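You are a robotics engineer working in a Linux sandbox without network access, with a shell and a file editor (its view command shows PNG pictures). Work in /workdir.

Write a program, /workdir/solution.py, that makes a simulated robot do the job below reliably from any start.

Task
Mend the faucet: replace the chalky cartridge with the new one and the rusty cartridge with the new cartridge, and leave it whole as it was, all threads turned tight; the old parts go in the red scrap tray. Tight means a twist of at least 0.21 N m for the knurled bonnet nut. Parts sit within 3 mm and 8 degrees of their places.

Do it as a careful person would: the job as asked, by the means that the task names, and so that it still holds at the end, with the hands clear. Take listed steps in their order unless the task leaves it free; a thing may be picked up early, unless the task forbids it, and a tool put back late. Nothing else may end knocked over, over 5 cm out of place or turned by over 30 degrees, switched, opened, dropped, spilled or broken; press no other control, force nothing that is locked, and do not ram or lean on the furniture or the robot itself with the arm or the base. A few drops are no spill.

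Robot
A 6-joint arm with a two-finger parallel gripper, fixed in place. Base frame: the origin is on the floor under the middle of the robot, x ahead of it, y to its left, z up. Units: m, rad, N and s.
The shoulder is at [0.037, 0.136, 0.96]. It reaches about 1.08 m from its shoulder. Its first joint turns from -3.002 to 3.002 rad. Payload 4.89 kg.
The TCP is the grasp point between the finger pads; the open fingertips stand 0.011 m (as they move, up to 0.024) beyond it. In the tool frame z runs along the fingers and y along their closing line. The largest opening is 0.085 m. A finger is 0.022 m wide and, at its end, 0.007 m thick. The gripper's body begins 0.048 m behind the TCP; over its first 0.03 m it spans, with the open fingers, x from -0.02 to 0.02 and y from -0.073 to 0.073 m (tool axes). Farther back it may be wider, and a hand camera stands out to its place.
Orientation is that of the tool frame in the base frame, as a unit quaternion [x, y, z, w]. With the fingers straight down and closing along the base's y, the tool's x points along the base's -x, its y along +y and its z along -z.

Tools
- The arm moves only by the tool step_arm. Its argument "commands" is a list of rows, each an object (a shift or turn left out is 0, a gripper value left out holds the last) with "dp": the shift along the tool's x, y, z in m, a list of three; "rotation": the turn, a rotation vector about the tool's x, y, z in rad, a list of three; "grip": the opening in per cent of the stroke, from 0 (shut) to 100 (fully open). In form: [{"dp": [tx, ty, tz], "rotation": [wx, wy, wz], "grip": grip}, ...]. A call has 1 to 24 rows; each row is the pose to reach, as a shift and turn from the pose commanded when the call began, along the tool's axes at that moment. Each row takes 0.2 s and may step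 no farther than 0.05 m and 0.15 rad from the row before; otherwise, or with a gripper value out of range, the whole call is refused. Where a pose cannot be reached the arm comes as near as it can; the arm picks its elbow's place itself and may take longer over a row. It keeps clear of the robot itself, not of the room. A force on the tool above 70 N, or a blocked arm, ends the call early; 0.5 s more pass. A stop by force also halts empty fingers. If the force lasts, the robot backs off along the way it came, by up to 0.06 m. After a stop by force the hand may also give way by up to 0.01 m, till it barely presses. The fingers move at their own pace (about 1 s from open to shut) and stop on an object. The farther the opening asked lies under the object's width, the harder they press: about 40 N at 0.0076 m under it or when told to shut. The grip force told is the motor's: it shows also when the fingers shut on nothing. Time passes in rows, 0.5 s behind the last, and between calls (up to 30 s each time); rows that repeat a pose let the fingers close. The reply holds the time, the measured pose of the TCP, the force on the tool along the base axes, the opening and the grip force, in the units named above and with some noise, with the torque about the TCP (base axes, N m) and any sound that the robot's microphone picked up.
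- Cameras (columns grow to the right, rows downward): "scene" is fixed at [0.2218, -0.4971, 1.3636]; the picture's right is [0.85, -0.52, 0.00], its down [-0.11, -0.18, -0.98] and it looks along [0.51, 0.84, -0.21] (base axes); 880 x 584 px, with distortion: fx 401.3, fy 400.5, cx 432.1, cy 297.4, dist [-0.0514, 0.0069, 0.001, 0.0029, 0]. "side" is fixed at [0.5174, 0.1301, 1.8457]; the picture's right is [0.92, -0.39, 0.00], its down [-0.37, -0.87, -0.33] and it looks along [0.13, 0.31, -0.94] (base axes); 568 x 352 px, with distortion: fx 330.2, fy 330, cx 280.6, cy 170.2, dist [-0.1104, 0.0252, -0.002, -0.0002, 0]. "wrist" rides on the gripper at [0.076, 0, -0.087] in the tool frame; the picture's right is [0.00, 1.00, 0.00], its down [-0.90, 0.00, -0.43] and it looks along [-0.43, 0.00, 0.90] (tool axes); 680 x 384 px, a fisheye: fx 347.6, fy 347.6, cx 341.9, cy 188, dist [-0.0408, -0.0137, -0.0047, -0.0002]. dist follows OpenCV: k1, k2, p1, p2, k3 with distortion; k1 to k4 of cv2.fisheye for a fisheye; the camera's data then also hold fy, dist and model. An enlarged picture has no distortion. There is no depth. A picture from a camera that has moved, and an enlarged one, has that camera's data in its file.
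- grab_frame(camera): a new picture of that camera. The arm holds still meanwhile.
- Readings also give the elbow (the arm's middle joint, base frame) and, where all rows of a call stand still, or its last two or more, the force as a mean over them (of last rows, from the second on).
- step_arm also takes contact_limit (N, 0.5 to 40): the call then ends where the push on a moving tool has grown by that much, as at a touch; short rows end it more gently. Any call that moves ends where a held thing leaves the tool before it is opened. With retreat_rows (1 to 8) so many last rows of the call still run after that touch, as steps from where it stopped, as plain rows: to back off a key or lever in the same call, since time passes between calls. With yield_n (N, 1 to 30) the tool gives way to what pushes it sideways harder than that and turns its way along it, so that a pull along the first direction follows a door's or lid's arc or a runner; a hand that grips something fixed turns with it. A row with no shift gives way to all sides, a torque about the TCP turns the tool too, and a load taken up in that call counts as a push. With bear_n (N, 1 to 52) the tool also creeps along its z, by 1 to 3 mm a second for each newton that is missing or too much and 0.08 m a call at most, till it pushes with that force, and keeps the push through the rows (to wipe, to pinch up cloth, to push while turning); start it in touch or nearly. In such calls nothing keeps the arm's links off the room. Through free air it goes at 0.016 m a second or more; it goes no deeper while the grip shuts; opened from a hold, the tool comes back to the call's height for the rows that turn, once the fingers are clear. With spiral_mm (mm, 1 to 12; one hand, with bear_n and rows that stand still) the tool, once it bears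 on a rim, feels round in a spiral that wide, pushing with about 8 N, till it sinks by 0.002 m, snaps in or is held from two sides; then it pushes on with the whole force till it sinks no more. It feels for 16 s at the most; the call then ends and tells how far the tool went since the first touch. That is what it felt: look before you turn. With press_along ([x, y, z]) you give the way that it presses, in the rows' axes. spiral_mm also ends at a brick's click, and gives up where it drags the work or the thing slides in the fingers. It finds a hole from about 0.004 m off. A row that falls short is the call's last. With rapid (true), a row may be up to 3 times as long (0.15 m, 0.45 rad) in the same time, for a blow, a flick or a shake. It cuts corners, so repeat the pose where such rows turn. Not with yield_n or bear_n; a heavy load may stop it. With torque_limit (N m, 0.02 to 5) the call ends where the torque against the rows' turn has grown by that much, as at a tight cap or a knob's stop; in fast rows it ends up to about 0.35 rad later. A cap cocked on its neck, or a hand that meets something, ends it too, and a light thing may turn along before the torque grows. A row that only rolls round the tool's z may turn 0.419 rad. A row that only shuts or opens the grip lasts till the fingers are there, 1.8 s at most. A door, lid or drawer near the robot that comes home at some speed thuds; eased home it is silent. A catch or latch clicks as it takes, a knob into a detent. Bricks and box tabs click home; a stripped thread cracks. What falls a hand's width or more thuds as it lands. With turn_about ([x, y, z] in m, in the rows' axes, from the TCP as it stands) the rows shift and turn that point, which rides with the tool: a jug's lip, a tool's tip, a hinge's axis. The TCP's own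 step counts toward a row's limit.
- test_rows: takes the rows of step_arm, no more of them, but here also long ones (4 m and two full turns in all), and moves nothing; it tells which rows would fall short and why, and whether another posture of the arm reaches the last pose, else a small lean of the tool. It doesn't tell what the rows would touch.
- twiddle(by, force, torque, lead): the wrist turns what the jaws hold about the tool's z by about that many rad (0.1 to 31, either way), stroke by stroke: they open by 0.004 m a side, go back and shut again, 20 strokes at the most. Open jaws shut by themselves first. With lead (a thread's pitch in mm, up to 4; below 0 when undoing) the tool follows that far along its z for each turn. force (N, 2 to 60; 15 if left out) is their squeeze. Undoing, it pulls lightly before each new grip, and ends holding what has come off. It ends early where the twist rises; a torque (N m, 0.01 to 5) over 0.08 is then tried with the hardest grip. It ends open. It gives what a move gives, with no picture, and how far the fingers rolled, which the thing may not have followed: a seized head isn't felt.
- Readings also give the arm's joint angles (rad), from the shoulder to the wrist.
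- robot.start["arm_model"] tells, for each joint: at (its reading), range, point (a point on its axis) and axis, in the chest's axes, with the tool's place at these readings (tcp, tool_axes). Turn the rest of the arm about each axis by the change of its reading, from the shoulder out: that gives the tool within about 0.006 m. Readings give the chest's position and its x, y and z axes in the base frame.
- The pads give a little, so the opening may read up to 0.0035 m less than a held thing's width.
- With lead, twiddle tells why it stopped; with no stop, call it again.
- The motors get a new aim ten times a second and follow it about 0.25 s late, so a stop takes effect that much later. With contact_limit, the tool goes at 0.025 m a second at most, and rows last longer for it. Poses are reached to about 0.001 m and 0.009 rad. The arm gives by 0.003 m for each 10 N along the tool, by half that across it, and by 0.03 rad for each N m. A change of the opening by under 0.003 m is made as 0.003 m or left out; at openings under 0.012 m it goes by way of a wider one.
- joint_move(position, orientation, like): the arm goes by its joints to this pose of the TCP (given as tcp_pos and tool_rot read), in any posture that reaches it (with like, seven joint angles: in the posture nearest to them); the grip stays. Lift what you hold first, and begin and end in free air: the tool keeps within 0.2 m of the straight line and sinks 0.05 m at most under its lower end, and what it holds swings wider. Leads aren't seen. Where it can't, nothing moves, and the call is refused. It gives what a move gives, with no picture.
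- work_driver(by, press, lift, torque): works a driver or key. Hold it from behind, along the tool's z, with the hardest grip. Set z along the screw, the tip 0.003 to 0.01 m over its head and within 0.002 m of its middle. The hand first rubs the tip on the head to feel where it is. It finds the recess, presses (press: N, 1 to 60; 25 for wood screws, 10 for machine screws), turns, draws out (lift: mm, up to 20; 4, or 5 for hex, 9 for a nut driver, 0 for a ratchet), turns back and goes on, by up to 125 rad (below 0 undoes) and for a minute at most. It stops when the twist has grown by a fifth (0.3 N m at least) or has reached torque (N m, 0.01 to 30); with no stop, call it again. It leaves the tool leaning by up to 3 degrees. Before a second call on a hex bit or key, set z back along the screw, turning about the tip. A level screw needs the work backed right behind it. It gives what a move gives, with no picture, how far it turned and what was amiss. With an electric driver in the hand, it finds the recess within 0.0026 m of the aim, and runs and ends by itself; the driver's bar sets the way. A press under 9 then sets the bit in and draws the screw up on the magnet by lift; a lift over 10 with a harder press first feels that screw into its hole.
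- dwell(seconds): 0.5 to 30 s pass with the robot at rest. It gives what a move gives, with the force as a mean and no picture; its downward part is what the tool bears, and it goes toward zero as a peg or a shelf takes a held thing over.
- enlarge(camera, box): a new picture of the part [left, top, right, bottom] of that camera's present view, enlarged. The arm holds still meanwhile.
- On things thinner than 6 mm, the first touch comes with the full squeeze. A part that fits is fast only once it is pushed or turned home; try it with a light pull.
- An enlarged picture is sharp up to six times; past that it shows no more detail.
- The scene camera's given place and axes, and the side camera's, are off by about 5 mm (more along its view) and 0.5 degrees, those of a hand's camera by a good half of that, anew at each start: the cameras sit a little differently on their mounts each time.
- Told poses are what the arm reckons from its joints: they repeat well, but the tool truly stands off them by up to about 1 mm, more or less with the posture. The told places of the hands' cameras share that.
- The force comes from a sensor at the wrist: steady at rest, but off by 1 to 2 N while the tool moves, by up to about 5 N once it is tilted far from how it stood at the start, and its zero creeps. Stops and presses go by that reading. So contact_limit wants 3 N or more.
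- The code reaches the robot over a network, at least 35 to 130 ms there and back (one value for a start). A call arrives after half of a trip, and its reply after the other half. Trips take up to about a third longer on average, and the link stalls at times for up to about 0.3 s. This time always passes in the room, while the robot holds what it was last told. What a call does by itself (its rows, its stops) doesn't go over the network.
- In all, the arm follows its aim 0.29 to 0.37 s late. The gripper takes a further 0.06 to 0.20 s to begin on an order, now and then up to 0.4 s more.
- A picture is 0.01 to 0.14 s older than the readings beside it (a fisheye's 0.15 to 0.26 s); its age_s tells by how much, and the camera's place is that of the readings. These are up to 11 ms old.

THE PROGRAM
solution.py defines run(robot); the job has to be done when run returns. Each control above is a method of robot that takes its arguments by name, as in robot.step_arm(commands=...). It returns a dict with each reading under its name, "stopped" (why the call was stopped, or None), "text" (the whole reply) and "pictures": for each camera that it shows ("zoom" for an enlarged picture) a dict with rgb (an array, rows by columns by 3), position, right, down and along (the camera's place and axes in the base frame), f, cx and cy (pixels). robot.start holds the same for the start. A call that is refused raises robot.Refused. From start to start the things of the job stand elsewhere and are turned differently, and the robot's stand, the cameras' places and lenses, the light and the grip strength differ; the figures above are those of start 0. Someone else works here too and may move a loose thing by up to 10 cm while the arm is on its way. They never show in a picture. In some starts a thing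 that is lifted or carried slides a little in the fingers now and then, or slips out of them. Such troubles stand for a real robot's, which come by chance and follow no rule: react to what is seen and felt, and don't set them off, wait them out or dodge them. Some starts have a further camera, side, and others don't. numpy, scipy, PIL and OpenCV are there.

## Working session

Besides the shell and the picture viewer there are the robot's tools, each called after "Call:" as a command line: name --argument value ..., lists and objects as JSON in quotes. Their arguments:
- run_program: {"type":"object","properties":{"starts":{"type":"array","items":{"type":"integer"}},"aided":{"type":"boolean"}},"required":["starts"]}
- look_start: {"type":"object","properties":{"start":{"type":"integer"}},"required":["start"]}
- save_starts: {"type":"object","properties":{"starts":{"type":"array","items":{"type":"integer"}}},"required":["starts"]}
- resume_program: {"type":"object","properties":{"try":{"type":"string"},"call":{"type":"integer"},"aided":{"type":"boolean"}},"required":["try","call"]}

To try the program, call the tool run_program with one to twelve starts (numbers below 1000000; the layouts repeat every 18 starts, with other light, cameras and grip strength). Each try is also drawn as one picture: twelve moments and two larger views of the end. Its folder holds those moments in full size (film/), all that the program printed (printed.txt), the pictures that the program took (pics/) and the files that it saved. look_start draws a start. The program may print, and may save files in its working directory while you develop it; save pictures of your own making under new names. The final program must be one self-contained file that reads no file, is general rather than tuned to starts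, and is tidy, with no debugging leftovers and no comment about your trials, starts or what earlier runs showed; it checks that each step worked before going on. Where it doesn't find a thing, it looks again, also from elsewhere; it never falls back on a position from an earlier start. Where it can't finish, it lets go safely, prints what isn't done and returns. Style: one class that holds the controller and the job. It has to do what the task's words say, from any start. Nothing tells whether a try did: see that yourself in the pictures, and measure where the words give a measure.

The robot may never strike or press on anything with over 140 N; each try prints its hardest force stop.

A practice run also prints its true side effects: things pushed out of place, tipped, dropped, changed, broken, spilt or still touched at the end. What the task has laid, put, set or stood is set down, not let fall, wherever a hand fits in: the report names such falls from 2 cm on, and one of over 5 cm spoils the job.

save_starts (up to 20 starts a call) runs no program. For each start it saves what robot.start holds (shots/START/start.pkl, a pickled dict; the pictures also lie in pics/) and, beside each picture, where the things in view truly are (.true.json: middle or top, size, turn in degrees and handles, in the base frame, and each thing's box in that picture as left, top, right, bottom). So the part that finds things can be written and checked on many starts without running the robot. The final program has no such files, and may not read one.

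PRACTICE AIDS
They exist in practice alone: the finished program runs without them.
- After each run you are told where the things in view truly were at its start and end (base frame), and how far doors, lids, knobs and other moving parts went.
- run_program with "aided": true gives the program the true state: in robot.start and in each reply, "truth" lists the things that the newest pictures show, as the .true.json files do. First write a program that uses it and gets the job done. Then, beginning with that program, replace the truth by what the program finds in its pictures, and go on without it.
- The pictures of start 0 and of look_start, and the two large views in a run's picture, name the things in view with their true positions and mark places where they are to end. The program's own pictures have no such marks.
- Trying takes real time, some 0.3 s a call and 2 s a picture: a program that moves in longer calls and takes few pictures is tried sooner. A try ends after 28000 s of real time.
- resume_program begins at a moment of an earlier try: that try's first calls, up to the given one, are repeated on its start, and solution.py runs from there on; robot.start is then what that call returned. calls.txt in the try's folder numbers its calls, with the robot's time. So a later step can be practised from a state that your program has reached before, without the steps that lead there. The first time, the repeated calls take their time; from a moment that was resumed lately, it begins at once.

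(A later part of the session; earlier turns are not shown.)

```bash
cd /workdir; sed -n 1,520p solution.py
```

```text
"""Change both cartridges of a two-handle faucet, guided by the hand camera and the wrist force."""

from types import SimpleNamespace as Record

import cv2
import numpy as np
from scipy import ndimage
from scipy.interpolate import interp1d
from scipy.spatial.transform import Rotation, Slerp

UP = np.array([0.0, 0.0, 1.0])
SPACE, PLANE, FIXED = np.eye(3), np.eye(3)[:2], np.zeros((0, 3))

# A part is a stack of drums (low, high, radius, surface), measured from its foot along its axis.
# Each of its "grips" tells how near to the foot the fingertips may come and how wide it is there; the first
# is the one for fitting it, with the hand leaning by "lean" at most. "bite" is how far the fingertips pass
# the point gripped, "lying" the slope of the axis of a part on its side, "waist" the middle of its colour.
# A first sighting whose quality is under "sure" may be of something else with that colour.
PAINT, PLAIN, HOLE = 1, 0, -1
HANDLE = dict(
    height=0.071, radius=0.0215, waist=0.0246, lying=0.0, sure=0.85,
    grips=[(0.036, 0.0435), (0.003, 0.043)], lean=0.15, bite=0.012,
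    shape=[(0, 0.0202, 0.0215, PLAIN), (0.0202, 0.0291, 0.0215, PAINT), (0.0291, 0.063, 0.0215, PLAIN),
           (0.063, 0.0695, 0.018, PLAIN), (0.0695, 0.0711, 0.0134, PAINT)])
NUT = dict(
    height=0.0163, radius=0.0165, waist=0.008, lying=0.0, sure=0.0,
    grips=[(0.003, 0.033)], lean=0.3, bite=0.005,
    shape=[(0, 0.0148, 0.0164, PAINT), (0.0148, 0.0163, 0.0158, PAINT),
           (0, 0.0113, 0.0134, HOLE), (0.0113, 0.0163, 0.0077, HOLE)])
NEW_CARTRIDGE = dict(
    height=0.064, radius=0.0114, waist=0.024, lying=0.08, sure=0.0,
    grips=[(0.0345, 0.0137), (0.004, 0.0186), (-0.004, 0.0186), (0.048, 0.0082)], lean=0.55, bite=0.005,
    shape=[(0, 0.0031, 0.0085, PLAIN), (0.0031, 0.0205, 0.0093, PAINT), (0.0205, 0.0224, 0.0094, PLAIN),
           (0.0224, 0.0292, 0.0093, PAINT), (0.0292, 0.032, 0.0114, PAINT), (0.032, 0.046, 0.0067, PAINT),
           (0.046, 0.064, 0.0041, PLAIN)])
OLD_CARTRIDGE = dict(
    NEW_CARTRIDGE,
    shape=[(0, 0.0031, 0.0085, PLAIN), (0.0031, 0.0292, 0.0093, PAINT), (0.0292, 0.032, 0.0114, PAINT),
           (0.032, 0.046, 0.0067, PAINT), (0.046, 0.064, 0.0041, PAINT)])
VALVE = dict(
    height=0.029, radius=0.013, lying=0.0,
    shape=[(0.0025, 0.0275, 0.0129, PAINT), (0.0275, 0.029, 0.0122, PAINT), (0.029, 0.02905, 0.0103, PLAIN)])

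# The faucet; heights count from the seat, where the feet of cartridge and handle rest.
VALVE_SPACING = 0.204
DECK_HALF_SIZE, OVERHANG = (0.16, 0.075), 0.009
DECK, UNDERSIDE, TABLE, SPOUT = -0.0045, -0.0205, -0.0645, 0.116
SPOUT_SETBACK, SPOUT_LENGTH, SPOUT_RADIUS, ROSE_RADIUS = 0.03, 0.085, 0.012, 0.025
TRAY_FLOOR = TABLE + 0.004
NUT_TIGHT, NUT_LOOSE, NUT_WIDTH = 0.0203, 0.0265, 0.033
LEAD = 0.0015 / (2 * np.pi)
TIGHT_ENOUGH, TIGHT_AIM = 0.25, 0.31

REACH, STROKE = 0.81, 2.75
STIFFNESS = 3000.0
WIDE, PLAY, LEAST_PLAY = 0.085, 0.016, 0.007
HOVER = 0.06
LEANS = [1e-4, 0.13, 0.26, 0.33, 0.4, 0.5, 0.65, 0.8, 1.0]
CELL = 0.002
CLUTTER_HEIGHT = 0.06
GOOD_FIT = 0.5
TRAY_RED = 0.3
ROUNDS, TROUBLES, PATIENCE = 30, 12, 7200.0

# Where the faucet is looked for: the swing of the arm from its first pose, and the lean of the hand.
LOOKOUTS = [(0.0, 0.0), (-0.5, 0.0), (0.5, 0.0), (-0.25, -0.25), (0.25, -0.25), (-0.8, -0.25), (0.8, -0.25),
            (-1.2, 0.0), (1.2, 0.0)]


class FaucetJob:
    """The job, with the arm's controller and the measuring that it needs.

    A pose of the hand is a place and a rotation matrix ("tool"); a pose of a part is a foot and an axis.
    Whatever goes wrong raises RuntimeError, and the step in hand is then begun again with a fresh look.
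    """

    def __init__(self, robot):
        self.robot = robot
        self.mishaps = RuntimeError, ValueError, robot.Refused
        self.read(robot.start)
        self.aim = self.tcp, self.tool
        self.rests = 1
        self.shoulder = np.array(robot.start["chest position"]) + [0.06, 0.0, 0.0]
        self.mount = np.zeros(6)
        self.cast = np.ones(3)
        self.lens = self.make_view(robot.start["pictures"]["wrist"])
        self.valves, self.parts, self.spares = [], [], []
        self.held = None
        self.seat = self.grid = self.smooth = self.tray = None

    # ------------------------------------------------------------------ the job

    def run(self):
        steps = [("find the faucet", self.find_faucet, ()), ("find the new cartridges", self.find_spares, ())]
        sides = list(enumerate((("hot", "chalky"), ("cold", "rusty"))))
        for index, (side, worn) in sides:
            steps += [(goal, step, (index,)) for goal, step in (
                (f"take off the {side} handle", self.take_off_handle),
                (f"take off the {side} nut", self.take_off_nut),
                (f"put the {worn} cartridge in the scrap tray", self.scrap_cartridge),
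                (f"fit the new {side} cartridge", self.fit_cartridge),
                (f"put on and tighten the {side} nut", self.fit_nut),
                (f"put on the {side} handle", self.fit_handle))]
        steps += [(f"make sure that the {worn} cartridge is in the tray", self.scrap_cartridge, (index,))
                  for index, (_, worn) in sides]
        while steps and self.carry_out(*steps[0]):
            steps.pop(0)
        self.attempt(self.drop_off, lambda: self.let_go(rise=0.15))
        print("Not done: " + "; ".join(goal for goal, _, _ in steps) if steps else "The faucet is mended.")

    def carry_out(self, goal, step, indices):
        """Repeat a step, which looks and then acts, until its look shows that the goal is met."""
        troubles = 0
        for _ in range(ROUNDS):
            try:
                if step(*(self.valves[index] for index in indices)):
                    return True
            except self.mishaps as trouble:
                print(f"Trouble while trying to {goal}: {trouble}")
                self.attempt(self.drop_off, self.let_go)
                troubles += 1
                if troubles == TROUBLES or self.time > PATIENCE:
                    break
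                if troubles % 2 == 0:
                    self.attempt(self.survey, self.make_room, self.drop_off, self.let_go)
        return False

    def attempt(self, *actions):
        """Try each of these remedies, whatever became of the one before."""
        for action in actions:
            try:
                action()
            except self.mishaps as trouble:
                print(f"Trouble while recovering: {trouble}")

    def find_faucet(self):
        handles = self.find_handles()
        self.seat = np.mean([handle.foot[2] for handle in handles])
        for handle, side, worn, strength in zip(handles, ("hot", "cold"), ("chalky", "rusty"), (0.09, 0.15)):
            valve = self.make_part(VALVE, f"{side} valve", "brass", 0.3, handle.foot)
            valve.handle, valve.new = handle, None
            valve.nut = self.make_part(NUT, f"{side} nut", "brass", 0.3, handle.foot + NUT_TIGHT * UP)
            valve.old = self.make_part(OLD_CARTRIDGE, f"{worn} cartridge", "brass", strength, handle.foot)
            handle.valve = valve.nut.valve = valve.old.valve = valve
            valve.mapped = valve.opened = valve.sighted = valve.tight = valve.snapped = valve.scrapped = False
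            valve.turned = 0.0
            self.valves.append(valve)
            self.parts += [valve, handle, valve.nut, valve.old]
        for handle in handles:
            handle.word = self.lettering(handle)
        steps = np.arange(-0.6, 0.6, CELL)
        self.grid = np.stack(np.meshgrid(steps, steps, 0.0, indexing="ij"), -1)[:, :, 0] + self.frame()[0]
        self.smooth = np.zeros(self.grid.shape[:2], bool)
        return True

    def find_spares(self):
        while len(self.spares) < 2:
            middle, along, _ = self.frame()
            spare = self.make_part(NEW_CARTRIDGE, "new cartridge", "blue", 0.15, middle - 0.25 * along)
            self.search(spare)
            self.spares.append(spare)
            self.parts.append(spare)
        self.spares.sort(key=lambda spare: -spare.axis[2])
        return True

    def take_off_handle(self, valve):
        handle = valve.handle
        if not valve.mapped:
            self.map_table(valve)
        if not valve.opened:
            self.check_faucet(valve)
        grasp = self.locate(handle)
        if self.span(self.middle(handle) - valve.foot) > 0.09 or self.top(handle) < self.seat + 0.02:
            return True
        self.pick(handle, grasp)
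        valve.opened = True
        self.lift(limit=40)
        self.park(levels=[TABLE])
        return False

    def check_faucet(self, valve):
        """Put a valve on its handle's axis; if the whole faucet has been moved, find it anew."""
        self.hover(valve.handle, self.plan_grasp(valve.handle))
        if self.track(valve.handle) and self.rides(valve.handle, valve):
            return self.centre(valve, valve.handle)
        valve.handle.foot, valve.mapped = valve.foot, False
        known, self.valves, self.parts = (self.valves, self.parts), [], []
        try:
            handles = self.find_handles()
        finally:
            self.valves, self.parts = known
        for either, handle in zip(self.valves, handles):
            self.centre(either, handle)
        raise RuntimeError("the faucet has been moved")

    def take_off_nut(self, valve):
        nut = valve.nut
        grasp = self.locate(nut)
        if self.span(self.middle(nut) - valve.foot) > 0.02:
            return True
        if self.rides(nut, valve):
            self.unscrew(valve)
        else:
            self.pick(nut, grasp)
        self.lift()
        self.park()
        return False

    def scrap_cartridge(self, valve):
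        old = valve.old
        if valve.scrapped and self.in_tray(old):
            return True
        self.find_tray()
        if self.rides(old, valve) and not (old.lost or old.tried):
            grasp = self.plan_grasp(old)
        else:
            grasp = self.locate(old)
            if (valve.scrapped or len(old.tried) > 2) and self.in_tray(old):
                return True
        self.pick(old, grasp)
        valve.scrapped = False
        self.lift(limit=40)
        self.put_in_tray()
        valve.scrapped = True
        return False

    def fit_cartridge(self, valve):
        valve.new = spare = valve.new or self.spares.pop(0)
        spare.valve = valve
        if self.rides(spare, valve) and self.sight_valve(valve, spare):
            return True
        if not (valve.sighted or self.rides(spare, valve) or self.sight_valve(valve, valve)):
            raise RuntimeError(f"cannot make out the {valve.name}")
        if self.fetch(spare, self.locate(spare, fitting=True)):
            valve.sighted = False
            self.set_on(valve, 0.0, entry=VALVE["height"], force=10)
        return False

    def fit_nut(self, valve):
        nut = valve.nut
        grasp = self.locate(nut, fitting=True)
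        if not self.rides(nut, valve):
            if self.fetch(nut, grasp):
                self.set_on(valve, NUT_LOOSE, entry=NEW_CARTRIDGE["height"], force=3)
        elif valve.tight:
            return True
        else:
            self.tighten(valve)
        return False

    def fit_handle(self, valve):
        handle = valve.handle
        self.locate(handle, fitting=True)
        handle.twist = self.cap_turn(handle) if self.upright(handle) else 0.0
        if self.rides(handle, valve) and abs(handle.twist) < 0.11 and handle.foot[2] < self.seat + 0.009:
            if valve.snapped:
                return True
            self.press_home(valve)
            return False
        valve.snapped = False
        grasp = self.plan_grasp(handle, fitting=True)
        if self.fetch(handle, grasp):
            tool = self.spin(-handle.twist * UP) @ self.align(valve.foot, UP, grasp.tool)[1]
            self.set_on(valve, 0.0, entry=NEW_CARTRIDGE["height"], force=8, tool=tool)
        return False

    def fetch(self, part, grasp):
        """Take up a part for fitting; one that lies badly is only put down better, and the answer is False."""
        self.pick(part, grasp)
        self.lift(limit=40)
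        if grasp.useful and self.upright(part):
            return True
        if grasp.useful:
            self.park(self.next_axis(part, self.tool))
        else:
            self.park()
        return False

    # ------------------------------------------------------------------ threads and push fits

    def unscrew(self, valve):
        """Turn the nut back stroke by stroke until it follows a light pull, and keep it in the hand."""
        nut = valve.nut
        self.reach_nut(valve)
        for stroke in range(10):
            free, _ = self.regrip(STROKE if stroke else 0.0)
            self.screw(-STROKE - self.roll(*self.aim))
            nut.foot = nut.foot + (self.aim[0] - self.grasp_place(nut, self.aim[1], *nut.grips[0]))[2] * UP
            if self.yields_to_pull(free, 0.0025):
                nut.foot = nut.foot + 0.0025 * UP
                valve.turned = 0.0
                return self.take(nut)
        raise RuntimeError("the nut does not come off")

    def tighten(self, valve):
        """Run the nut down with a grip that slips at the seat, then draw it up to the torque."""
        nut = valve.nut
        nut.foot = valve.foot + max(NUT_LOOSE - valve.turned * LEAD, NUT_TIGHT) * UP
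        self.reach_nut(valve)
        light = NUT_WIDTH - 0.002
        self.regrip(0.0, light)
        self.regrip(-np.pi / 2, light)
        free, slack = self.regrip(-STROKE, light)
        while abs(self.torque[2] - slack) < 0.12:
            if valve.turned > 45:
                valve.turned, nut.lost = 0.0, True
                raise RuntimeError("the nut does not take its thread")
            if self.roll(*self.aim) > STROKE - 0.2:
                free, slack = self.regrip(-STROKE, light)
            self.press(free, 4.0, tolerance=2.0)
            angle = min(1.4, STROKE - self.roll(*self.aim))
            self.screw(angle)
            valve.turned += angle
        if valve.turned * LEAD < 0.4 * (NUT_LOOSE - NUT_TIGHT):
            self.release()
            self.unscrew(valve)
            raise RuntimeError("the nut went on askew")
        _, slack = self.regrip(-1.0)
        twist = 0.0
        for _ in range(40):
            self.screw(0.04)
            twist = max(twist, abs(self.torque[2] - slack))
            if twist > TIGHT_AIM:
                break
        self.release()
        if twist < TIGHT_ENOUGH:
            raise RuntimeError("the nut is not tight")
        nut.foot = valve.foot + NUT_TIGHT * UP
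        valve.tight = True

    def reach_nut(self, valve):
        """Bring the open fingers round the nut, on the valve's own axis."""
        nut = valve.nut
        nut.foot, nut.axis = np.append(valve.foot[:2], nut.foot[2]), UP
        self.approach(self.plain_grasp(nut))

    def screw(self, angle):
        """Roll the hand about its own axis and follow the thread's lead."""
        place, tool = self.aim
        if self.push(place - angle * LEAD * UP, self.spin(-angle * UP) @ tool, turn=0.14):
            raise RuntimeError("turning the nut was stopped")

    def regrip(self, roll, width=0.0):
        """Take the nut anew at this roll of the wrist; tell the force and twist of the free hand."""
        place = np.append(self.aim[0][:2], self.tcp[2])
        self.push(place, self.aim[1])
        self.grip(NUT_WIDTH + 0.014)
        tool = self.aim[1] @ self.spin((roll - self.roll(*self.aim)) * UP)
        self.move(place, tool, turn=0.4, shift=False)
        zero = self.force[2], self.torque[2]
        self.grip(width)
        if abs(self.width - NUT_WIDTH) > 0.004:
            raise RuntimeError("the nut is not between the fingers")
        return zero

    def yields_to_pull(self, free, distance):
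        """Whether the gripped thing follows a short pull; if not, the hand goes back."""
        place, tool = self.aim
        self.push(self.tcp + distance * UP, tool, step=0.001)
        if free - self.force[2] < 0.35 * STIFFNESS * distance:
            return True
        self.push(place, tool)
        return False

    def press_home(self, valve):
        """Press the cap with the shut fingertips, then try the handle with a light pull."""
        handle = valve.handle
        tool = self.facing(self.bearing(valve.foot))
        cap = self.top(handle) + self.tip_reach(0.0)
        place = np.append(valve.foot[:2], cap + 0.006)
        self.move(place + 0.01 * UP, tool)
        self.grip(0.0)
        self.move(place, tool)
        self.send([self.aim] * 12, bear_n=40)
        self.aim, self.rests = (self.tcp, self.tool), 0
        self.move(place + 0.02 * UP, tool)
        handle.foot, handle.axis = valve.foot.copy(), UP
        self.pick(handle, self.plain_grasp(handle))
        valve.snapped = not self.yields_to_pull(self.force[2], 0.0018)
        self.release()

    # ------------------------------------------------------------------ taking and placing

    def pick(self, part, grasp):
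        part.tried.append(grasp)
        self.approach(grasp)
        self.grip(0.0)
        if abs(self.width - grasp.width) > 0.004:
            raise RuntimeError(f"missed the {part.name}")
        if self.width > grasp.width + 0.0015 and abs(self.width - 2 * part.radius) > 0.0012:
            raise RuntimeError(f"something else is between the fingers with the {part.name}")
        part.tried.clear()
        self.take(part)

    def take(self, part):
        """Note that the part is in the hand, and how; the pads centre it, and square its side to themselves."""
        middle, axis = (self.middle(part) - self.tcp) @ self.tool * [1, 0, 1], part.axis @ self.tool
        axis = axis if abs(axis[1]) > 0.7 else self.unit(axis * [1, 0, 1])
        self.held, part.hold = part, (middle - axis * part.height / 2, axis)

    def approach(self, grasp):
        """Go along the open fingers to a grasp, ready to stop at a touch."""
        self.grip(grasp.opening)
        self.travel(grasp.place - 0.03 * grasp.tool[:, 2], grasp.tool)
        if self.push(grasp.place, grasp.tool, step=0.005, contact_limit=6):
            raise RuntimeError("the fingers met something")
        self.settle(grasp.place, grasp.tool)

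    def lift(self, limit=12):
        """Raise the held part until it is clear of what is under it; from under a roof it goes aside first."""
        part, (place, tool) = self.held, self.aim
        load, relief = self.load() @ tool.T, self.relief(part)
        roof = self.seat + (SPOUT if self.middle(part)[2] > self.seat + DECK else DECK)
        zones = self.zones(np.where(relief > roof - 0.001, relief, 0.0))
        starts = place + np.vstack([far * self.flat(np.arange(16) * np.pi / 8) for far in np.arange(0, 0.05, 0.003)])
        points = np.hstack([starts[:, None] + load, self.hand_points(starts, tool[None], self.width)])
        start, stopped = place, None
        if self.gap(points[0], zones[3]) < 0:
            start = starts[np.argmax(self.gap(points, zones[1]) > 0)]
            stopped = self.push(start + 0.006 * UP, tool, step=0.003, contact_limit=6)
        rise = 0.008 - min(self.gap(start + load, relief), 0.0)
        stopped = stopped or self.push(start + rise * UP, tool, step=0.003, contact_limit=limit)
        self.check_held()
        if stopped:
            self.push(np.append(self.aim[0][:2], place[2]), tool, step=0.003, contact_limit=6)
            self.held = None
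            raise RuntimeError(f"the {part.name} is stuck")

    def release(self, rise=0.045):
        """Open the fingers and draw them up from what they have put down, or else back the way they came."""
        held, self.held = self.held, None
        if held or self.squeezing:
            self.grip(self.width + (PLAY if held else LEAST_PLAY))
        place, tool = self.aim
        if place[2] < self.lens.tcp[2]:
            self.move(self.within_reach(place + rise * (UP if held else -tool[:, 2]), tool[:, 2]), tool)

    def check_held(self):
        """Keep the held part's place up to date, and notice when it has left the fingers."""
        part = self.held
        if part is None:
            return
        part.foot, part.axis = self.tcp + self.tool @ part.hold[0], self.tool @ part.hold[1]
        if self.width > 0.005:
            return
        self.held = None
        part.lost = self.span(part.foot - part.valve.foot) > 0.09
        if part.lost:
            self.lay(part, self.middle(part), self.resting_axis(part, part.axis), TABLE)
        else:
            self.lay(part, part.valve.foot, UP, NUT_LOOSE if part is part.valve.nut else 0.0)
        raise RuntimeError(f"the {part.name} slipped out")

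    def measure_hold(self):
        """See how the part lies in the fingers now: it may have slid down, and also have tipped."""
        part = self.held
        view = self.shoot(self.middle(part), 0.6 * part.height + 0.015)
        closing = self.tool[:, 1]
        pivot = self.tcp + 0.015 * self.tool[:, 2]
        slid = [self.fit(part, [view], part.foot - slide * UP, part.axis, shift=np.array([UP, closing]))
                for slide in (0.0, 0.005, 0.01, 0.016)]
        tipped = [self.fit(part, [view], pivot + turn @ (part.foot - pivot) - slide * UP, turn @ part.axis,
                           tilt=closing[None])
                  for turn in self.spin(np.outer([0.0, -0.25, 0.25], closing)) for slide in (0.0, 0.006)]
        for fit in tipped:
            fit.quality -= 0.1
        best = max(slid + tipped, key=lambda fit: fit.quality)
        if best.quality > 0.35:
            part.hold = (best.foot - self.tcp) @ self.tool * [1, 0, 1], best.axis @ self.tool
            self.check_held()

    def align(self, foot, axis, tool):
        """The hand's pose, nearest to this tool, that gives the held part this foot and axis."""
        hold_foot, hold_axis = self.held.hold
        tool = self.swing(tool @ hold_axis, axis) @ tool
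        return foot - tool @ hold_foot, tool

    def set_on(self, valve, height, entry, force, tool=None):
        """Put the held part on the valve, which its foot first meets at entry; try twice, as it may slide."""
        part = self.held
        foot, above = valve.foot + height * UP, valve.foot + (entry + 0.015) * UP
        if tool is None:
            tool = self.plan_placing(foot[None], UP, wary=False)[2]
        self.travel(*self.align(above, UP, tool))
        for _ in range(2):
            self.measure_hold()
            self.move(*self.align(above, UP, tool))
            place, tool = self.align(foot, UP, tool)
            self.settle(place + (entry - height + 0.004) * UP, tool)
            if self.feel_home(place, tool, force):
                part.foot, part.axis = foot, UP
                return self.release()
            self.push(np.append(place[:2], self.tcp[2] + entry - height + 0.01), tool, step=0.003)
            self.check_held()
        raise RuntimeError(f"the {part.name} does not go on")

    def feel_home(self, place, tool, force):
        """Lower the hand to a place, feeling round if its load catches on a rim; tell whether it got there."""
        free = self.force[2]
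        self.push(place - 0.003 * UP, tool, step=0.0015, contact_limit=4)
        self.check_held()
        if self.tcp[2] > place[2] + 0.009:
            self.send([self.aim] * 3, bear_n=10, spiral_mm=4, press_along=(-UP @ self.aim[1]).tolist())
            self.aim, self.rests = (self.tcp, self.tool), 0
        self.press(free, force)
        self.press(free, 1.0)
        self.check_held()
        return self.tcp[2] < place[2] + 0.007

    def park(self, axis=None, levels=(TABLE, DECK)):
        """Set the held part down on a free spot, by default as it lay; what could roll is kept off the deck."""
        part = self.held
        if axis is None:
            axis = self.resting_axis(part, part.axis)
        feet = self.free_spots(part, axis, levels if abs(axis[2]) > 0.7 else [TABLE])
        foot, axis, tool = self.plan_placing(feet, axis, handy=True)
        self.travel(*self.align(foot + 0.04 * UP, axis, tool))
        self.set_down(foot, axis, tool)

    def set_down(self, foot, axis, tool):
```

```bash
cd /workdir; sed -n 520,1050p solution.py
```

```text
    def set_down(self, foot, axis, tool):
        """Lower the held part till it stands; it touches early if it has slid in the fingers."""
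        part = self.held
        place, tool = self.align(foot, axis, tool)
        free = self.force[2]
        touched = self.push(place + 0.004 * UP, tool, step=0.002, contact_limit=4)
        touched = touched or self.push(place - 0.012 * UP, tool, step=0.0007, contact_limit=3.5)
        self.check_held()
        if not touched or self.tcp[2] > place[2] + 0.02:
            raise RuntimeError(f"no ground under the {part.name} where it was expected")
        self.press(free, 1.0)
        part.foot, part.axis = np.append(part.foot[:2], foot[2]), axis
        self.release()

    def put_in_tray(self):
        part = self.held
        axis = self.resting_axis(part, part.axis)
        for _ in range(3):
            foot, end_axis, tool = self.plan_placing(self.tray_spots(part, axis), axis, wary=False)
            self.travel(*self.align(foot + 0.04 * UP, end_axis, tool))
            if self.red_share(self.shoot(), foot + end_axis * part.height / 2, 0.015, 0.028) > 0.6:
                return self.set_down(foot, end_axis, tool)
            self.find_tray()
        raise RuntimeError("the scrap tray is not where it was seen")

    def find_tray(self):
        """Map how much free red floor there is round each cell."""
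        middle, along, back = self.frame()
        for right, behind in ((0.2, -0.03), (0.3, -0.1), (0.25, 0.15), (0.5, -0.05), (-0.15, 0.0), (0.0, 0.25)):
            view = self.overview(middle + right * along + behind * back)
            red = self.to_grid(view, self.tone(view, "red") > TRAY_RED, self.seat + TRAY_FLOOR)
            self.tray = CELL * ndimage.distance_transform_edt(ndimage.binary_closing(red, iterations=2))
            if self.tray.max() > 0.03:
                return
        raise RuntimeError("no scrap tray in view")

    def in_tray(self, part):
        """Whether something is at a part's place, with the tray's red all round it."""
        view = self.overview(self.middle(part))
        point = self.middle(part)
        return self.red_share(view, point, 0.0, 0.035) > 0.35 and self.red_share(view, point, 0.0, 0.012) < 0.8

    def red_share(self, view, point, inner, outer):
        """How much of a ring round a point, at the level of the tray's floor, is red where it is seen."""
        level = self.seat + TRAY_FLOOR
        distance = self.span(self.grid - point)
        ring = (distance >= inner) & (distance < outer) & self.to_grid(view, np.ones(view.rgb.shape[:2]), level)
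        return (ring & self.to_grid(view, self.tone(view, "red") > TRAY_RED, level)).sum() / max(ring.sum(), 1)

    def drop_off(self):
        """Park a part that is still in the hand; the search for a spot ends over the table behind the faucet."""
        self.check_held()
        if self.held is not None:
            middle, _, back = self.frame()
            self.lift()
            self.map_table()
            self.overview(middle + 0.14 * back)
            self.park()

    def make_room(self):
        """Move away a loose handle or nut that lies close to another loose part."""
        loose = [part for part in self.parts if not any(self.rides(part, valve) for valve in self.valves)]
        for part in loose:
            near = [other for other in loose if self.span(self.middle(other) - self.middle(part)) < 0.06]
            if len(near) > 1 and part.radius > NEW_CARTRIDGE["radius"] and not part.lost:
                self.pick(part, self.locate(part))
                self.lift()
                self.park()

    def let_go(self, rise=0.05):
        """Open the hand and draw it up; what it still holds is first lowered till it touches."""
        part = self.held
        if part is not None:
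            self.push(self.aim[0] - 0.35 * UP, self.aim[1], step=0.003, contact_limit=4)
            part.foot, part.lost = self.tcp + self.tool @ part.hold[0], True
        self.release(rise)

    # ------------------------------------------------------------------ planning

    def plan_grasp(self, part, fitting=False):
        """The best clear grasp; for fitting, if there is one, a useful one: to fit the part or turn it up."""
        ground = part.foot[2] + self.lowest(part, part.axis) - 0.001
        relief = np.maximum(self.relief(part), ground * (self.span(self.grid - self.middle(part)) < 0.05))
        zones, clutter = self.zones(relief), self.relief(part, wary=True)
        best = Record(cost=np.inf)
        options = [(price + extra, places, tools, width, width + play)
                   for price, places, tools, width in self.grasp_options(part)
                   for extra, play in ((0.0, PLAY), (0.45, LEAST_PLAY))]
        for price, places, tools, width, opening in sorted(options, key=lambda option: option[0]):
            if price > best.cost:
                break
            y, z = tools[..., 1], tools[..., 2]
            leans = np.arccos(np.minimum(-z[:, 2], 1))
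            useful = leans < part.lean if self.upright(part) else self.turns_with(part, places, tools)
            rolls = self.roll(places, tools), self.roll(places, self.spin(-part.twist * UP) @ tools)
            costs = price + 0.5 * np.abs(y[:, 2]) + 0.015 * (rolls[0] ** 2 + rolls[1] ** 2)
            if fitting and not self.upright(part):
                costs += np.where(useful, 0.5 * np.abs(0.75 - leans), 1.5 + leans)
            else:
                costs += leans + 1.0 * (fitting & ~useful)
            for tried in part.tried:
                alike = (np.abs(y @ tried.tool[:, 1]) > 0.9) & (z @ tried.tool[:, 2] > 0.95)
                costs += (0.4 + 0.4 * alike + 0.4 * (opening >= tried.opening)) * (abs(tried.width - width) < 0.002)
            costs += 0.3 * (self.gap(self.hand_points(places, tools, opening), clutter) < 0)
            costs[~(self.reaches(places - HOVER * z, tools) & self.reaches(places + 0.015 * UP, tools))] = np.inf
            for back in (0.0, 0.03, HOVER):
                costs += self.crowding(places - back * z, tools, opening, zones, feeling=not back)
            k = costs.argmin()
            if costs[k] < best.cost:
                best = Record(place=places[k], tool=tools[k], width=width, opening=opening,
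                              useful=useful[k], cost=costs[k])
        if best.cost == np.inf:
            raise RuntimeError(f"no way to grasp the {part.name}")
        return best

    def grasp_options(self, part):
        """Families of grasps, each with a price, places, tools and the width.

        They go across a part or, if it lies, also from end to end: straight, or a long one along the deck's walls.
        """
        lying = abs(part.axis[2]) < 0.7
        along = np.arctan2(*self.frame()[1][1::-1])
        first = np.arctan2(*part.axis[1::-1]) if lying else along
        leans, headings = np.meshgrid(LEANS, np.arange(24) * np.pi / 12)
        ways = np.sin(leans.reshape(-1, 1)) * self.flat(first + headings.ravel()) - np.cos(leans.reshape(-1, 1)) * UP
        tools = self.both_ways(np.cross(ways, part.axis), ways)
        for rank, (tips, width) in enumerate(part.grips if lying else part.grips[:1]):
            for offset in (0.0,) if lying else (0.0, 0.007, -0.007):
                places = self.grasp_place(part, tools, tips, width) + offset * tools[..., 0]
                yield 0.2 * rank + 170 * abs(offset), places, tools, width
        if not lying:
            return
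        to_walls = np.clip((along - first + np.pi / 4) % (np.pi / 2) - np.pi / 4, -0.48, 0.48)
        for skew in (0.0, to_walls) if part.height > 2 * part.radius else (0.0,):
            y = self.unit(self.flat(first + skew) + (part.axis[2] - part.lying) * UP)
            tools = self.both_ways(y + 0 * ways, self.square(ways, y))
            low, high = (sign * self.lowest(part, sign * np.array([np.sin(skew), 0, np.cos(skew)])) for sign in (1, -1))
            centre = self.middle(part) + (low + high - part.height * np.cos(skew)) / 2 * y
            places = centre + (part.bite - 0.003 - self.tip_reach(high - low)) * tools[..., 2]
            slack = min(0.006, 0.008 + part.radius - 0.034 * abs(skew))
            for offset in (0.0, slack, -slack):
                yield 0.4 + abs(skew) + 50 * abs(offset), places + offset * tools[..., 0], tools, high - low

    def both_ways(self, closing, z):
        """The tools with these closing lines and these z, either way round."""
        y, z = self.unit(np.vstack([closing, -closing])), np.vstack([z, z])
        return np.stack([np.cross(y, z), y, z], -1)

    def plain_grasp(self, part):
        """The grasp from straight above, for a part on a valve."""
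        tool = self.facing(self.bearing(part.foot))
        tips, width = part.grips[0]
        return Record(place=self.grasp_place(part, tool, tips, width), tool=tool, width=width, opening=width + PLAY)

    def grasp_place(self, part, tool, tips, width):
        """Where the TCP is for a grip across a part."""
        z = tool[..., 2]
        along = np.abs(z @ part.axis)[..., None]
        height = tips + part.bite * along + 0.011 * np.sqrt(np.maximum(1 - along ** 2, 0))
        if part.axis[2] < -0.7:
            height = part.height - height
        return part.foot + height * part.axis + (part.bite - self.tip_reach(width)) * z

    def next_axis(self, part, tool):
        """The axis of a part a quarter turn nearer to upright, when it is turned about the closing line."""
        if part.axis[2] > -0.7:
            return UP + 0 * tool[..., 2]
        return self.unit(tool[..., 2] * [-1, -1, 0])

    def turns_with(self, part, places, tools):
        """Whether the hand stays clear of level ground when it has given a part that quarter turn."""
        axes = self.next_axis(part, tools)
        turns = self.swing(part.axis, axes)
        places = (turns @ (places - part.foot)[..., None])[..., 0] + part.foot * [1, 1, 0]
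        tools = turns @ tools
        lowest = self.hand_points(places, tools, 2 * part.radius + PLAY)[..., 2].min(1)
        return (lowest > self.lowest(part, axes[0]) + 0.0015) & (tools[:, 2, 2] < -0.45)

    def handy_at(self, part, foot, axis):
        """Whether a part put there could be taken up usefully again."""
        try:
            return self.plan_grasp(Record(**{**vars(part), "foot": foot, "axis": axis}), fitting=True).useful
        except RuntimeError:
            return False

    def plan_placing(self, feet, axis, wary=True, handy=False):
        """The earliest of these feet, with a heading, at which the hand is clear: foot, axis and tool.

        The hand comes from as steeply above as it can; a part that lies may be rolled about its axis for that.
        """
        part = self.held
        tool = self.align(np.zeros(3), axis, self.aim[1])[1]
        tool = self.swing(self.square(tool[:, 2], axis), self.square(-UP, axis)) @ tool
        zones = self.zones(self.relief(part, wary))
        for roll in (0.0, 0.2, -0.2, 0.4, -0.4, 0.6, -0.6, 0.8, -0.8) if len(feet) else ():
            choices = self.placings(feet, axis, self.spin(roll * axis) @ tool, zones)
            if choices:
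                return next((choice for choice in choices if handy and self.handy_at(part, *choice[:2])), choices[0])
        raise RuntimeError(f"no room to put the {part.name}")

    def placings(self, feet, axis, tool, zones):
        """For each heading at which the hand can be clear, the best foot with its axis and tool; the best first."""
        part = self.held
        choices = []
        for turn in self.spin(np.arange(-12, 12)[:, None] * np.pi / 12 * UP):
            turned_feet = feet + (axis - turn @ axis) * part.height / 2
            places, tools = turned_feet - turn @ tool @ part.hold[0], np.tile(turn @ tool, (len(feet), 1, 1))
            costs = 0.1 * np.abs(self.roll(places, tools) - self.roll(*self.aim)) + 0.004 * np.arange(len(feet))
            costs[~self.reaches(places + 0.04 * UP, tools)] = np.inf
            costs += self.crowding(places, tools, self.width + PLAY, zones)
            if costs.min() < np.inf:
                choices.append((costs.min(), (turned_feet[costs.argmin()], turn @ axis, tools[0])))
        return [choice for _, choice in sorted(choices, key=lambda entry: entry[0])]

    def crowding(self, places, tools, width, zones, feeling=True):
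        """The price of each pose, which grows as the hand nears things; it comes very near only feeling its way."""
        points = self.undercut(self.hand_points(places, tools, width))
        prices = 0.3, 0.5 if feeling else np.inf, 0.5, np.inf
        return sum(np.where(self.gap(points, zone) < 0.001, price, 0.0) for zone, price in zip(zones, prices))

    def undercut(self, points):
        """The deck overhangs its base, so low points at its rim count as lying that much farther out."""
        middle, *axes = self.frame()
        local = (points - middle) @ np.transpose(axes)
        beyond = np.abs(local) - DECK_HALF_SIZE
        low = (points[..., 2] < self.seat + UNDERSIDE - 0.005) & (beyond.max(-1) < 0.015)
        return points + OVERHANG * low[..., None] * (beyond > -0.015) * np.sign(local) @ axes

    @staticmethod
    def zones(relief):
        """The relief with ever less room round its things."""
        return ndimage.maximum_filter(relief, 11), relief, *(ndimage.minimum_filter(relief, size) for size in (3, 5))

    def free_spots(self, part, axis, levels):
        """Feet for a part on bare ground at these levels; near, roomy and far from the front edge come first."""
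        middle, _, back = self.frame()
        relief = self.relief(part, wary=True)
        grounds = (np.abs(relief - self.seat - level) < 0.001 for level in levels)
        room = CELL * sum(map(ndimage.distance_transform_edt, grounds))
        need = part.radius + 0.004 if abs(axis[2]) > 0.7 else part.height / 2 + 0.012
        costs = (self.span(self.grid - part.foot) - 2.0 * np.minimum(room, need + 0.03)
                 - np.minimum((self.grid - middle) @ back, 0.12) - 3.0 * (relief - self.seat))
        return self.rank_spots(part, axis, relief, np.where(room >= need, costs, np.inf))

    def tray_spots(self, part, axis):
        """Feet for a part on the floor of the tray, the roomiest first."""
        costs = 0.3 * self.span(self.grid - self.shoulder) - np.minimum(self.tray, 0.046)
        ground = np.full(costs.shape, self.seat + TRAY_FLOOR)
        return self.rank_spots(part, axis, ground, np.where(self.tray > 0.75 * self.tray.max(), costs, np.inf))

    def rank_spots(self, part, axis, ground, costs):
        """Some hundred feet for a part on this ground, the cheapest first."""
        costs = np.where(self.span(self.grid - self.shoulder) < 0.92, costs, np.inf)
        stride = 4 if np.isfinite(costs).sum() > 2400 else 2
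        points, costs = np.dstack([self.grid[..., :2], ground])[::stride, ::stride], costs[::stride, ::stride]
        points = points[costs < np.inf][np.argsort(costs[costs < np.inf])][:900:3]
< truncated lines 257-265 >
...for rose in [spout] + [valve.foot for valve in self.valves]:
            heights[self.span(self.grid - rose) < ROSE_RADIUS] = 0.002
        heights[self.under(spout, -SPOUT_LENGTH * back, SPOUT_RADIUS)] = SPOUT
        heights += self.seat
        for part in self.parts:
            if not (part.lost or part is without or part is self.held):
                under = self.under(part.foot, part.height * part.axis, part.radius)
                heights[under] = np.maximum(heights[under], self.top(part))
        return ndimage.maximum_filter(heights, 5)

    def under(self, start, line, radius):
        """The cells that lie under a rod."""
        offsets = self.grid[..., :2] - start[:2]
        share = np.clip(offsets @ line[:2] / (line[:2] @ line[:2] + 1e-9), 0, 1)
        return self.span(offsets - share[..., None] * line[:2]) < radius

    def gap(self, points, relief):
        """How far the lowest of each set of points stands over the relief."""
        return (points[..., 2] - relief[self.cells(points)]).min(-1)

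    def cells(self, points):
        indices = np.rint((points - self.grid[0, 0]) / CELL).astype(int).clip(0, len(self.grid) - 1)
        return indices[..., 0], indices[..., 1]

    def hand_points(self, places, tools, width):
        """Points that outline the fingers, the gripper, the camera, the wrist and the forearm at each pose."""
        inner, tip = min(width, WIDE) / 2, self.tip_reach(width - PLAY)
        boxes = [(-0.011, 0.011, inner, inner + 0.008, -0.01, tip),
                 (-0.008, 0.008, inner, inner + 0.014, -0.02, tip - 0.008),
                 (-0.02, 0.02, inner, inner + 0.031, -0.05, -0.02),
                 (-0.02, 0.02, 0.0, 0.07, -0.1, -0.05),
                 (-0.038, 0.038, 0.0, 0.038, -0.2, -0.1),
                 (-0.055, -0.03, 0.0, 0.02, -0.12, -0.082),
                 (0.062, 0.098, 0.0, 0.016, -0.116, -0.082)]
        hull = []
        for box in boxes:
            ticks = [np.linspace(low, high, int((high - low) / 0.02) + 2) for low, high in zip(box[::2], box[1::2])]
            points = np.stack(np.meshgrid(*ticks), -1).reshape(-1, 3)
            hull += [points, points * [1, -1, 1]]
        hand = places[:, None] + np.vstack(hull) @ np.swapaxes(tools, 1, 2)
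        joints = np.stack(self.posture(places, tools[..., 2]).joints, 1)
        chain = np.hstack([joints, (joints[:, 1:] + joints[:, :-1]) / 2])
        radii = 0.058 * np.sqrt(np.linspace(0, 1, 24))[:, None]
        bowl = radii * self.flat(2.4 * np.arange(24)) - np.sqrt(0.06 ** 2 - radii ** 2) * UP
        return np.hstack([hand, (chain[:, :, None] + bowl).reshape(len(places), -1, 3)])

    def load(self):
        """Points that outline the held part, in the tool's axes."""
        part = self.held
        foot, axis = part.hold
        ring = self.spin(np.outer(np.arange(8) * np.pi / 4, axis)) @ self.square(np.ones(3), axis) * part.radius
        return np.vstack([foot + height * axis + share * ring
                          for height in np.linspace(0, part.height, 4) for share in (0.3, 1.0)])

    # ------------------------------------------------------------------ the arm

    def read(self, reply):
        self.time, self.tcp = reply["time_s"], np.array(reply["tcp_pos"])
        self.tool = Rotation.from_quat(reply["tool_rot"]).as_matrix()
        self.force, self.torque = np.array(reply["wrist_force"]), np.array(reply["torque"])
        self.width, self.squeezing = reply["gripper_width"], reply["grasp_force"] > 1.0

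    def send(self, poses, **options):
        """Run the poses as rows; tell why the arm stopped early, if it did."""
        for first in range(0, len(poses), 24):
            start, axes = self.aim
            batch = poses[first:first + 24]
            rows = [{"dp": ((place - start) @ axes).tolist(),
                     "rotation": Rotation.from_matrix(axes.T @ tool).as_rotvec().tolist()} for place, tool in batch]
            reply = self.robot.step_arm(commands=rows, **options)
            self.read(reply)
            self.aim = batch[-1]
            if reply["stopped"] or "out of reach" in reply["text"]:
                self.aim, self.rests = (self.tcp, self.tool), 0
                if not reply["stopped"]:
                    raise RuntimeError("a pose is out of reach")
                return reply["stopped"]
        return None

    def push(self, place, tool, step=0.02, turn=0.135, **options):
        """A straight move that may meet something; tell why it stopped early, if it did."""
        return self.send(self.glide(self.aim, (place, tool), step, turn), **options)

    def move(self, place, tool, turn=0.135, shift=True):
        self.follow(self.glide(self.aim, (place, tool), 0.035, turn), shift)

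    def follow(self, poses, shift=True):
        """Run poses through free air, and learn from the end where the arm is really aimed."""
        stopped = self.send(poses + poses[-1:] * 2)
        self.check_held()
        if stopped:
            raise RuntimeError(f"the arm was stopped ({stopped})")
        if shift:
            self.rests += 1
            share = 1 / min(self.rests, 4)
            place, tool = self.aim
            error = Rotation.from_matrix(self.tool @ tool.T).as_rotvec()
            self.aim = place + share * (self.tcp - place), self.spin(share * error) @ tool

    def settle(self, place, tool):
        for _ in range(3):
            if np.linalg.norm(self.tcp - place) < 0.0006:
                return
            self.move(place, tool)

    def travel(self, place, tool):
        """Go over everything in the way. A load stays low, and goes round the back of the spout."""
        middle, along, back = self.frame()
        stops = [self.aim, (place, tool)]
        if self.held is not None and (self.aim[0] - middle) @ along * ((place - middle) @ along) < -0.004:
            halfway, leaning = (poses[25] for poses in self.arc(*stops))
            behind = np.append((middle + 0.12 * back)[:2], halfway[2])
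            stops.insert(1, (self.within_reach(behind, leaning[:, 2]), leaning))
        places, tools = map(np.vstack, zip(*map(self.arc, stops, stops[1:])))
        points = self.hand_points(places, tools, self.width)
        if self.held is None:
            floor = np.full(len(places), places[:, 2].max())
        else:
            floor = places[:, 2]
            points = np.hstack([points, places[:, None] + self.load() @ np.swapaxes(tools, 1, 2)])
        needed = places[:, 2] - self.gap(points, self.relief(wary=self.span(place - self.aim[0]) > 0.03)) + 0.014
        distances = self.span(places[:, None] - places)
        heights = np.maximum(floor, (needed - np.maximum(distances - 0.02, 0)).max(1))
        if self.held is None:
            heights[:] = heights.max()
        path = self.within_reach(np.column_stack([places[:, :2], heights]), tools[..., 2], 0.003)
        step = 0.035 if self.held is None else 0.02
        self.follow(self.glide(self.aim, (path[0], tools[0]), step, 0.135) + self.pace(path, tools, step, 0.135)
                    + self.glide((path[-1], tools[-1]), (place, tool), step, 0.135))

    def press(self, free, force, tolerance=1.0):
        """Creep up or down until the hand pushes down with this force; free is the reading in the air."""
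        for _ in range(6):
            missing = force - (self.force[2] - free)
            if abs(missing) < tolerance:
                return
            self.push(self.aim[0] - np.clip(missing / STIFFNESS, -0.004, 0.002) * UP, self.aim[1], step=0.001)

    def grip(self, width):
        width = min(width, WIDE)
        for _ in range(3):
            self.read(self.robot.step_arm(commands=[{"grip": 100 * width / WIDE}] * 2))
            if self.width > width - 0.004:
                return
        raise RuntimeError("the fingers do not open")

    def glide(self, start, end, step, turn):
        return self.pace(*self.arc(start, end), step, turn)

    def arc(self, start, end):
        """Fifty poses from start to end, curving round the robot and rolling the way that the wrist can."""
        shares = np.linspace(0, 1, 50)
        sweep = self.bearing(end[0]) - self.bearing(start[0])
        ends = np.array([[start[0] - self.shoulder, start[1][:, 2]], [end[0] - self.shoulder, end[1][:, 2]]])
        ends[1] = ends[1] @ self.spin(sweep * UP)
        unswept = ends[0] + shares[:, None, None] * (ends[1] - ends[0])
        offsets, z = np.moveaxis(unswept @ self.spin(-sweep * shares[:, None] * UP), 1, 0)
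        places, z = self.shoulder + offsets, self.unit(z)
        places[:-1] = self.within_reach(places, z, 0.003)[:-1]
        zero = self.posture(places, z).zero
        roll = np.interp(shares, (0, 1), (self.roll(*start), self.roll(*end)))[:, None]
        x = zero * np.cos(roll) + np.cross(z, zero) * np.sin(roll)
        return places, np.stack([x, np.cross(z, x), z], -1)

    @staticmethod
    def pace(places, tools, step, turn):
        """Rows along a path, none of which shifts or turns by more than given."""
        turns = Rotation.from_matrix(tools)
        rows = np.maximum(np.linalg.norm(np.diff(places, axis=0), axis=1) / step,
                          (turns[:-1].inv() * turns[1:]).magnitude() / turn)
        rows = np.append(0, np.cumsum(rows + 1e-6))
        marks = np.linspace(0, rows[-1], int(rows[-1]) + 2)[1:]
        return list(zip(interp1d(rows, places, axis=0)(marks), Slerp(rows, turns)(marks).as_matrix()))

    def posture(self, place, z):
        """The arm from the wrist to the middle of the forearm, its stretch, and the tool's x at zero roll."""
        wrist = place - 0.242 * z
        across = self.flat(self.bearing(wrist) + np.arccos(0.134 / np.maximum(self.span(wrist - self.shoulder), 0.14)))
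        zero = self.unit(np.cross(across, z))
        bend = wrist + 0.1 * zero
        forearm = bend - 0.134 * across
        stretch = np.linalg.norm(forearm - self.shoulder, axis=-1)
        elbow = (self.shoulder + forearm + np.sqrt(np.maximum(REACH ** 2 - stretch ** 2, 0))[..., None] * UP) / 2
        return Record(zero=zero, joints=(wrist, bend, forearm - 0.015 * across, (forearm + elbow) / 2),
                      skew=(across * z).sum(-1), stretch=stretch)

    def roll(self, place, tool):
        zero, x = self.posture(place, tool[..., 2]).zero, tool[..., 0]
        return np.arctan2((np.cross(zero, x) * tool[..., 2]).sum(-1), (zero * x).sum(-1))

    def reaches(self, place, tool):
        """Whether the arm takes a pose with ease, the hand leaning neither too far out nor toward the forearm."""
        posture = self.posture(place, tool[..., 2])
        return ((posture.stretch < REACH) & (-0.68 < posture.skew) & (posture.skew < 0.88)
                & (np.abs(self.roll(place, tool)) < STROKE))

    def within_reach(self, place, z, allowance=0.0):
        for _ in range(4):
            excess = np.maximum(self.posture(place, z).stretch - REACH - allowance, 0)
            place = place - excess[..., None] * self.flat(self.bearing(place))
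        return place

    @staticmethod
    def tip_reach(width):
        return 0.024 - 0.013 * (max(width, 0.0) / WIDE) ** 2.7

    # ------------------------------------------------------------------ finding things

    def find_handles(self):
        """Look round from on high for either of the faucet's handles, then for the other, and measure them."""
        hot = self.make_part(HANDLE, "hot handle", "red", 0.12)
        cold = self.make_part(HANDLE, "cold handle", "blue", 0.12)
        start, self.mount = self.lens.tcp, np.zeros(6)
        self.move(self.within_reach(np.append(self.aim[0][:2], start[2]), self.aim[1][:, 2]), self.aim[1])
        for swing, lean in LOOKOUTS:
            heading = np.clip(self.bearing(start) + swing, -1.9, 1.9)
            for handle, fellow in ((hot, cold), (cold, hot)):
                self.move(0.65 * self.flat(heading) + (start[2] + 0.08) * UP, self.facing(heading, lean))
                if self.spot_handle(handle) and self.spot_fellow(handle, fellow):
                    self.calibrate(hot, cold)
                    return hot, cold
        raise RuntimeError("no faucet in view")

    def spot_handle(self, handle):
        """Look for a handle with its coloured cap, at any height, from where the hand is."""
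        view = self.shoot()
        self.balance(view.rgb.reshape(-1, 3))
        eye = self.camera(view)[0]
        levels = eye[2] - 0.3 * 1.12 ** np.arange(7)
        spots = [self.meet(eye, ray, eye[2] - 0.4) for ray in self.blobs(handle, view) if ray[2] < -0.65]
        return any(self.adopt(handle, self.recognise(handle, spot, levels, [UP])) for spot in spots[:5])

    def spot_fellow(self, handle, fellow):
        """Make sure of a handle from above, and look for its fellow, which a finger may hide."""
        for turn in (0.0, -0.7, 0.7):
            tool = self.facing(self.bearing(handle.foot) + turn, -0.25)
            self.move(self.within_reach(np.append(handle.foot[:2], self.top(handle) + 0.2), tool[:, 2]), tool)
            view = self.shoot()
            levels = handle.foot[2] + np.array([-0.05, 0, 0.05])
            if not self.adopt(handle, self.recognise(handle, self.middle(handle), levels, [UP])):
                return False
            spots = [self.meet(self.camera(view)[0], ray, self.top(handle)) for ray in self.blobs(fellow, view)]
            if any(self.adopt(fellow, self.recognise(fellow, spot, [handle.foot[2]], [UP]))
                   for spot in spots if abs(self.span(spot - handle.foot) - VALVE_SPACING) < 0.03):
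                return True
        return False

    def calibrate(self, hot, cold):
        """Measure the handles from all round, and with that how the camera sits on the hand."""
        self.grip(WIDE)
        cold_views = self.circle(cold, [(0.0, 0.0, 0.11), (-2.2, 0.0, 0.08)])
        hot_views = self.circle(hot, [(-2.3, 0.0, 0.08), (-0.8, 0.0, 0.17), (0.8, 0.0, 0.08), (2.3, 0.0, 0.08),
                                      (0.0, -0.4, 0.1), (0.0, 0.4, 0.1)])
        for handle, views in ((hot, hot_views), (cold, cold_views)):
            foot = np.append(handle.foot[:2], hot.foot[2])
            if not self.adopt(handle, [self.fit(handle, views, foot, UP, reach=0.012, calibrate=handle is hot)]):
                raise RuntimeError(f"the views of the {handle.name} do not agree")
        if abs(self.span(hot.foot - cold.foot) - VALVE_SPACING) > 0.003:
            raise RuntimeError("the handles do not belong together")

    def circle(self, handle, poses):
        """Views of a handle at these turns, leans and distances; it is given the mean of the places that they show."""
        views, feet = [], []
        for turn, lean, distance in poses:
            tool = self.facing(self.bearing(handle.foot) + turn, lean)
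            self.move(self.within_reach(handle.foot + handle.height * UP - distance * tool[:, 2], tool[:, 2]), tool)
            if self.adopt(handle, self.recognise(handle, self.middle(handle), [handle.foot[2]], [UP])):
```

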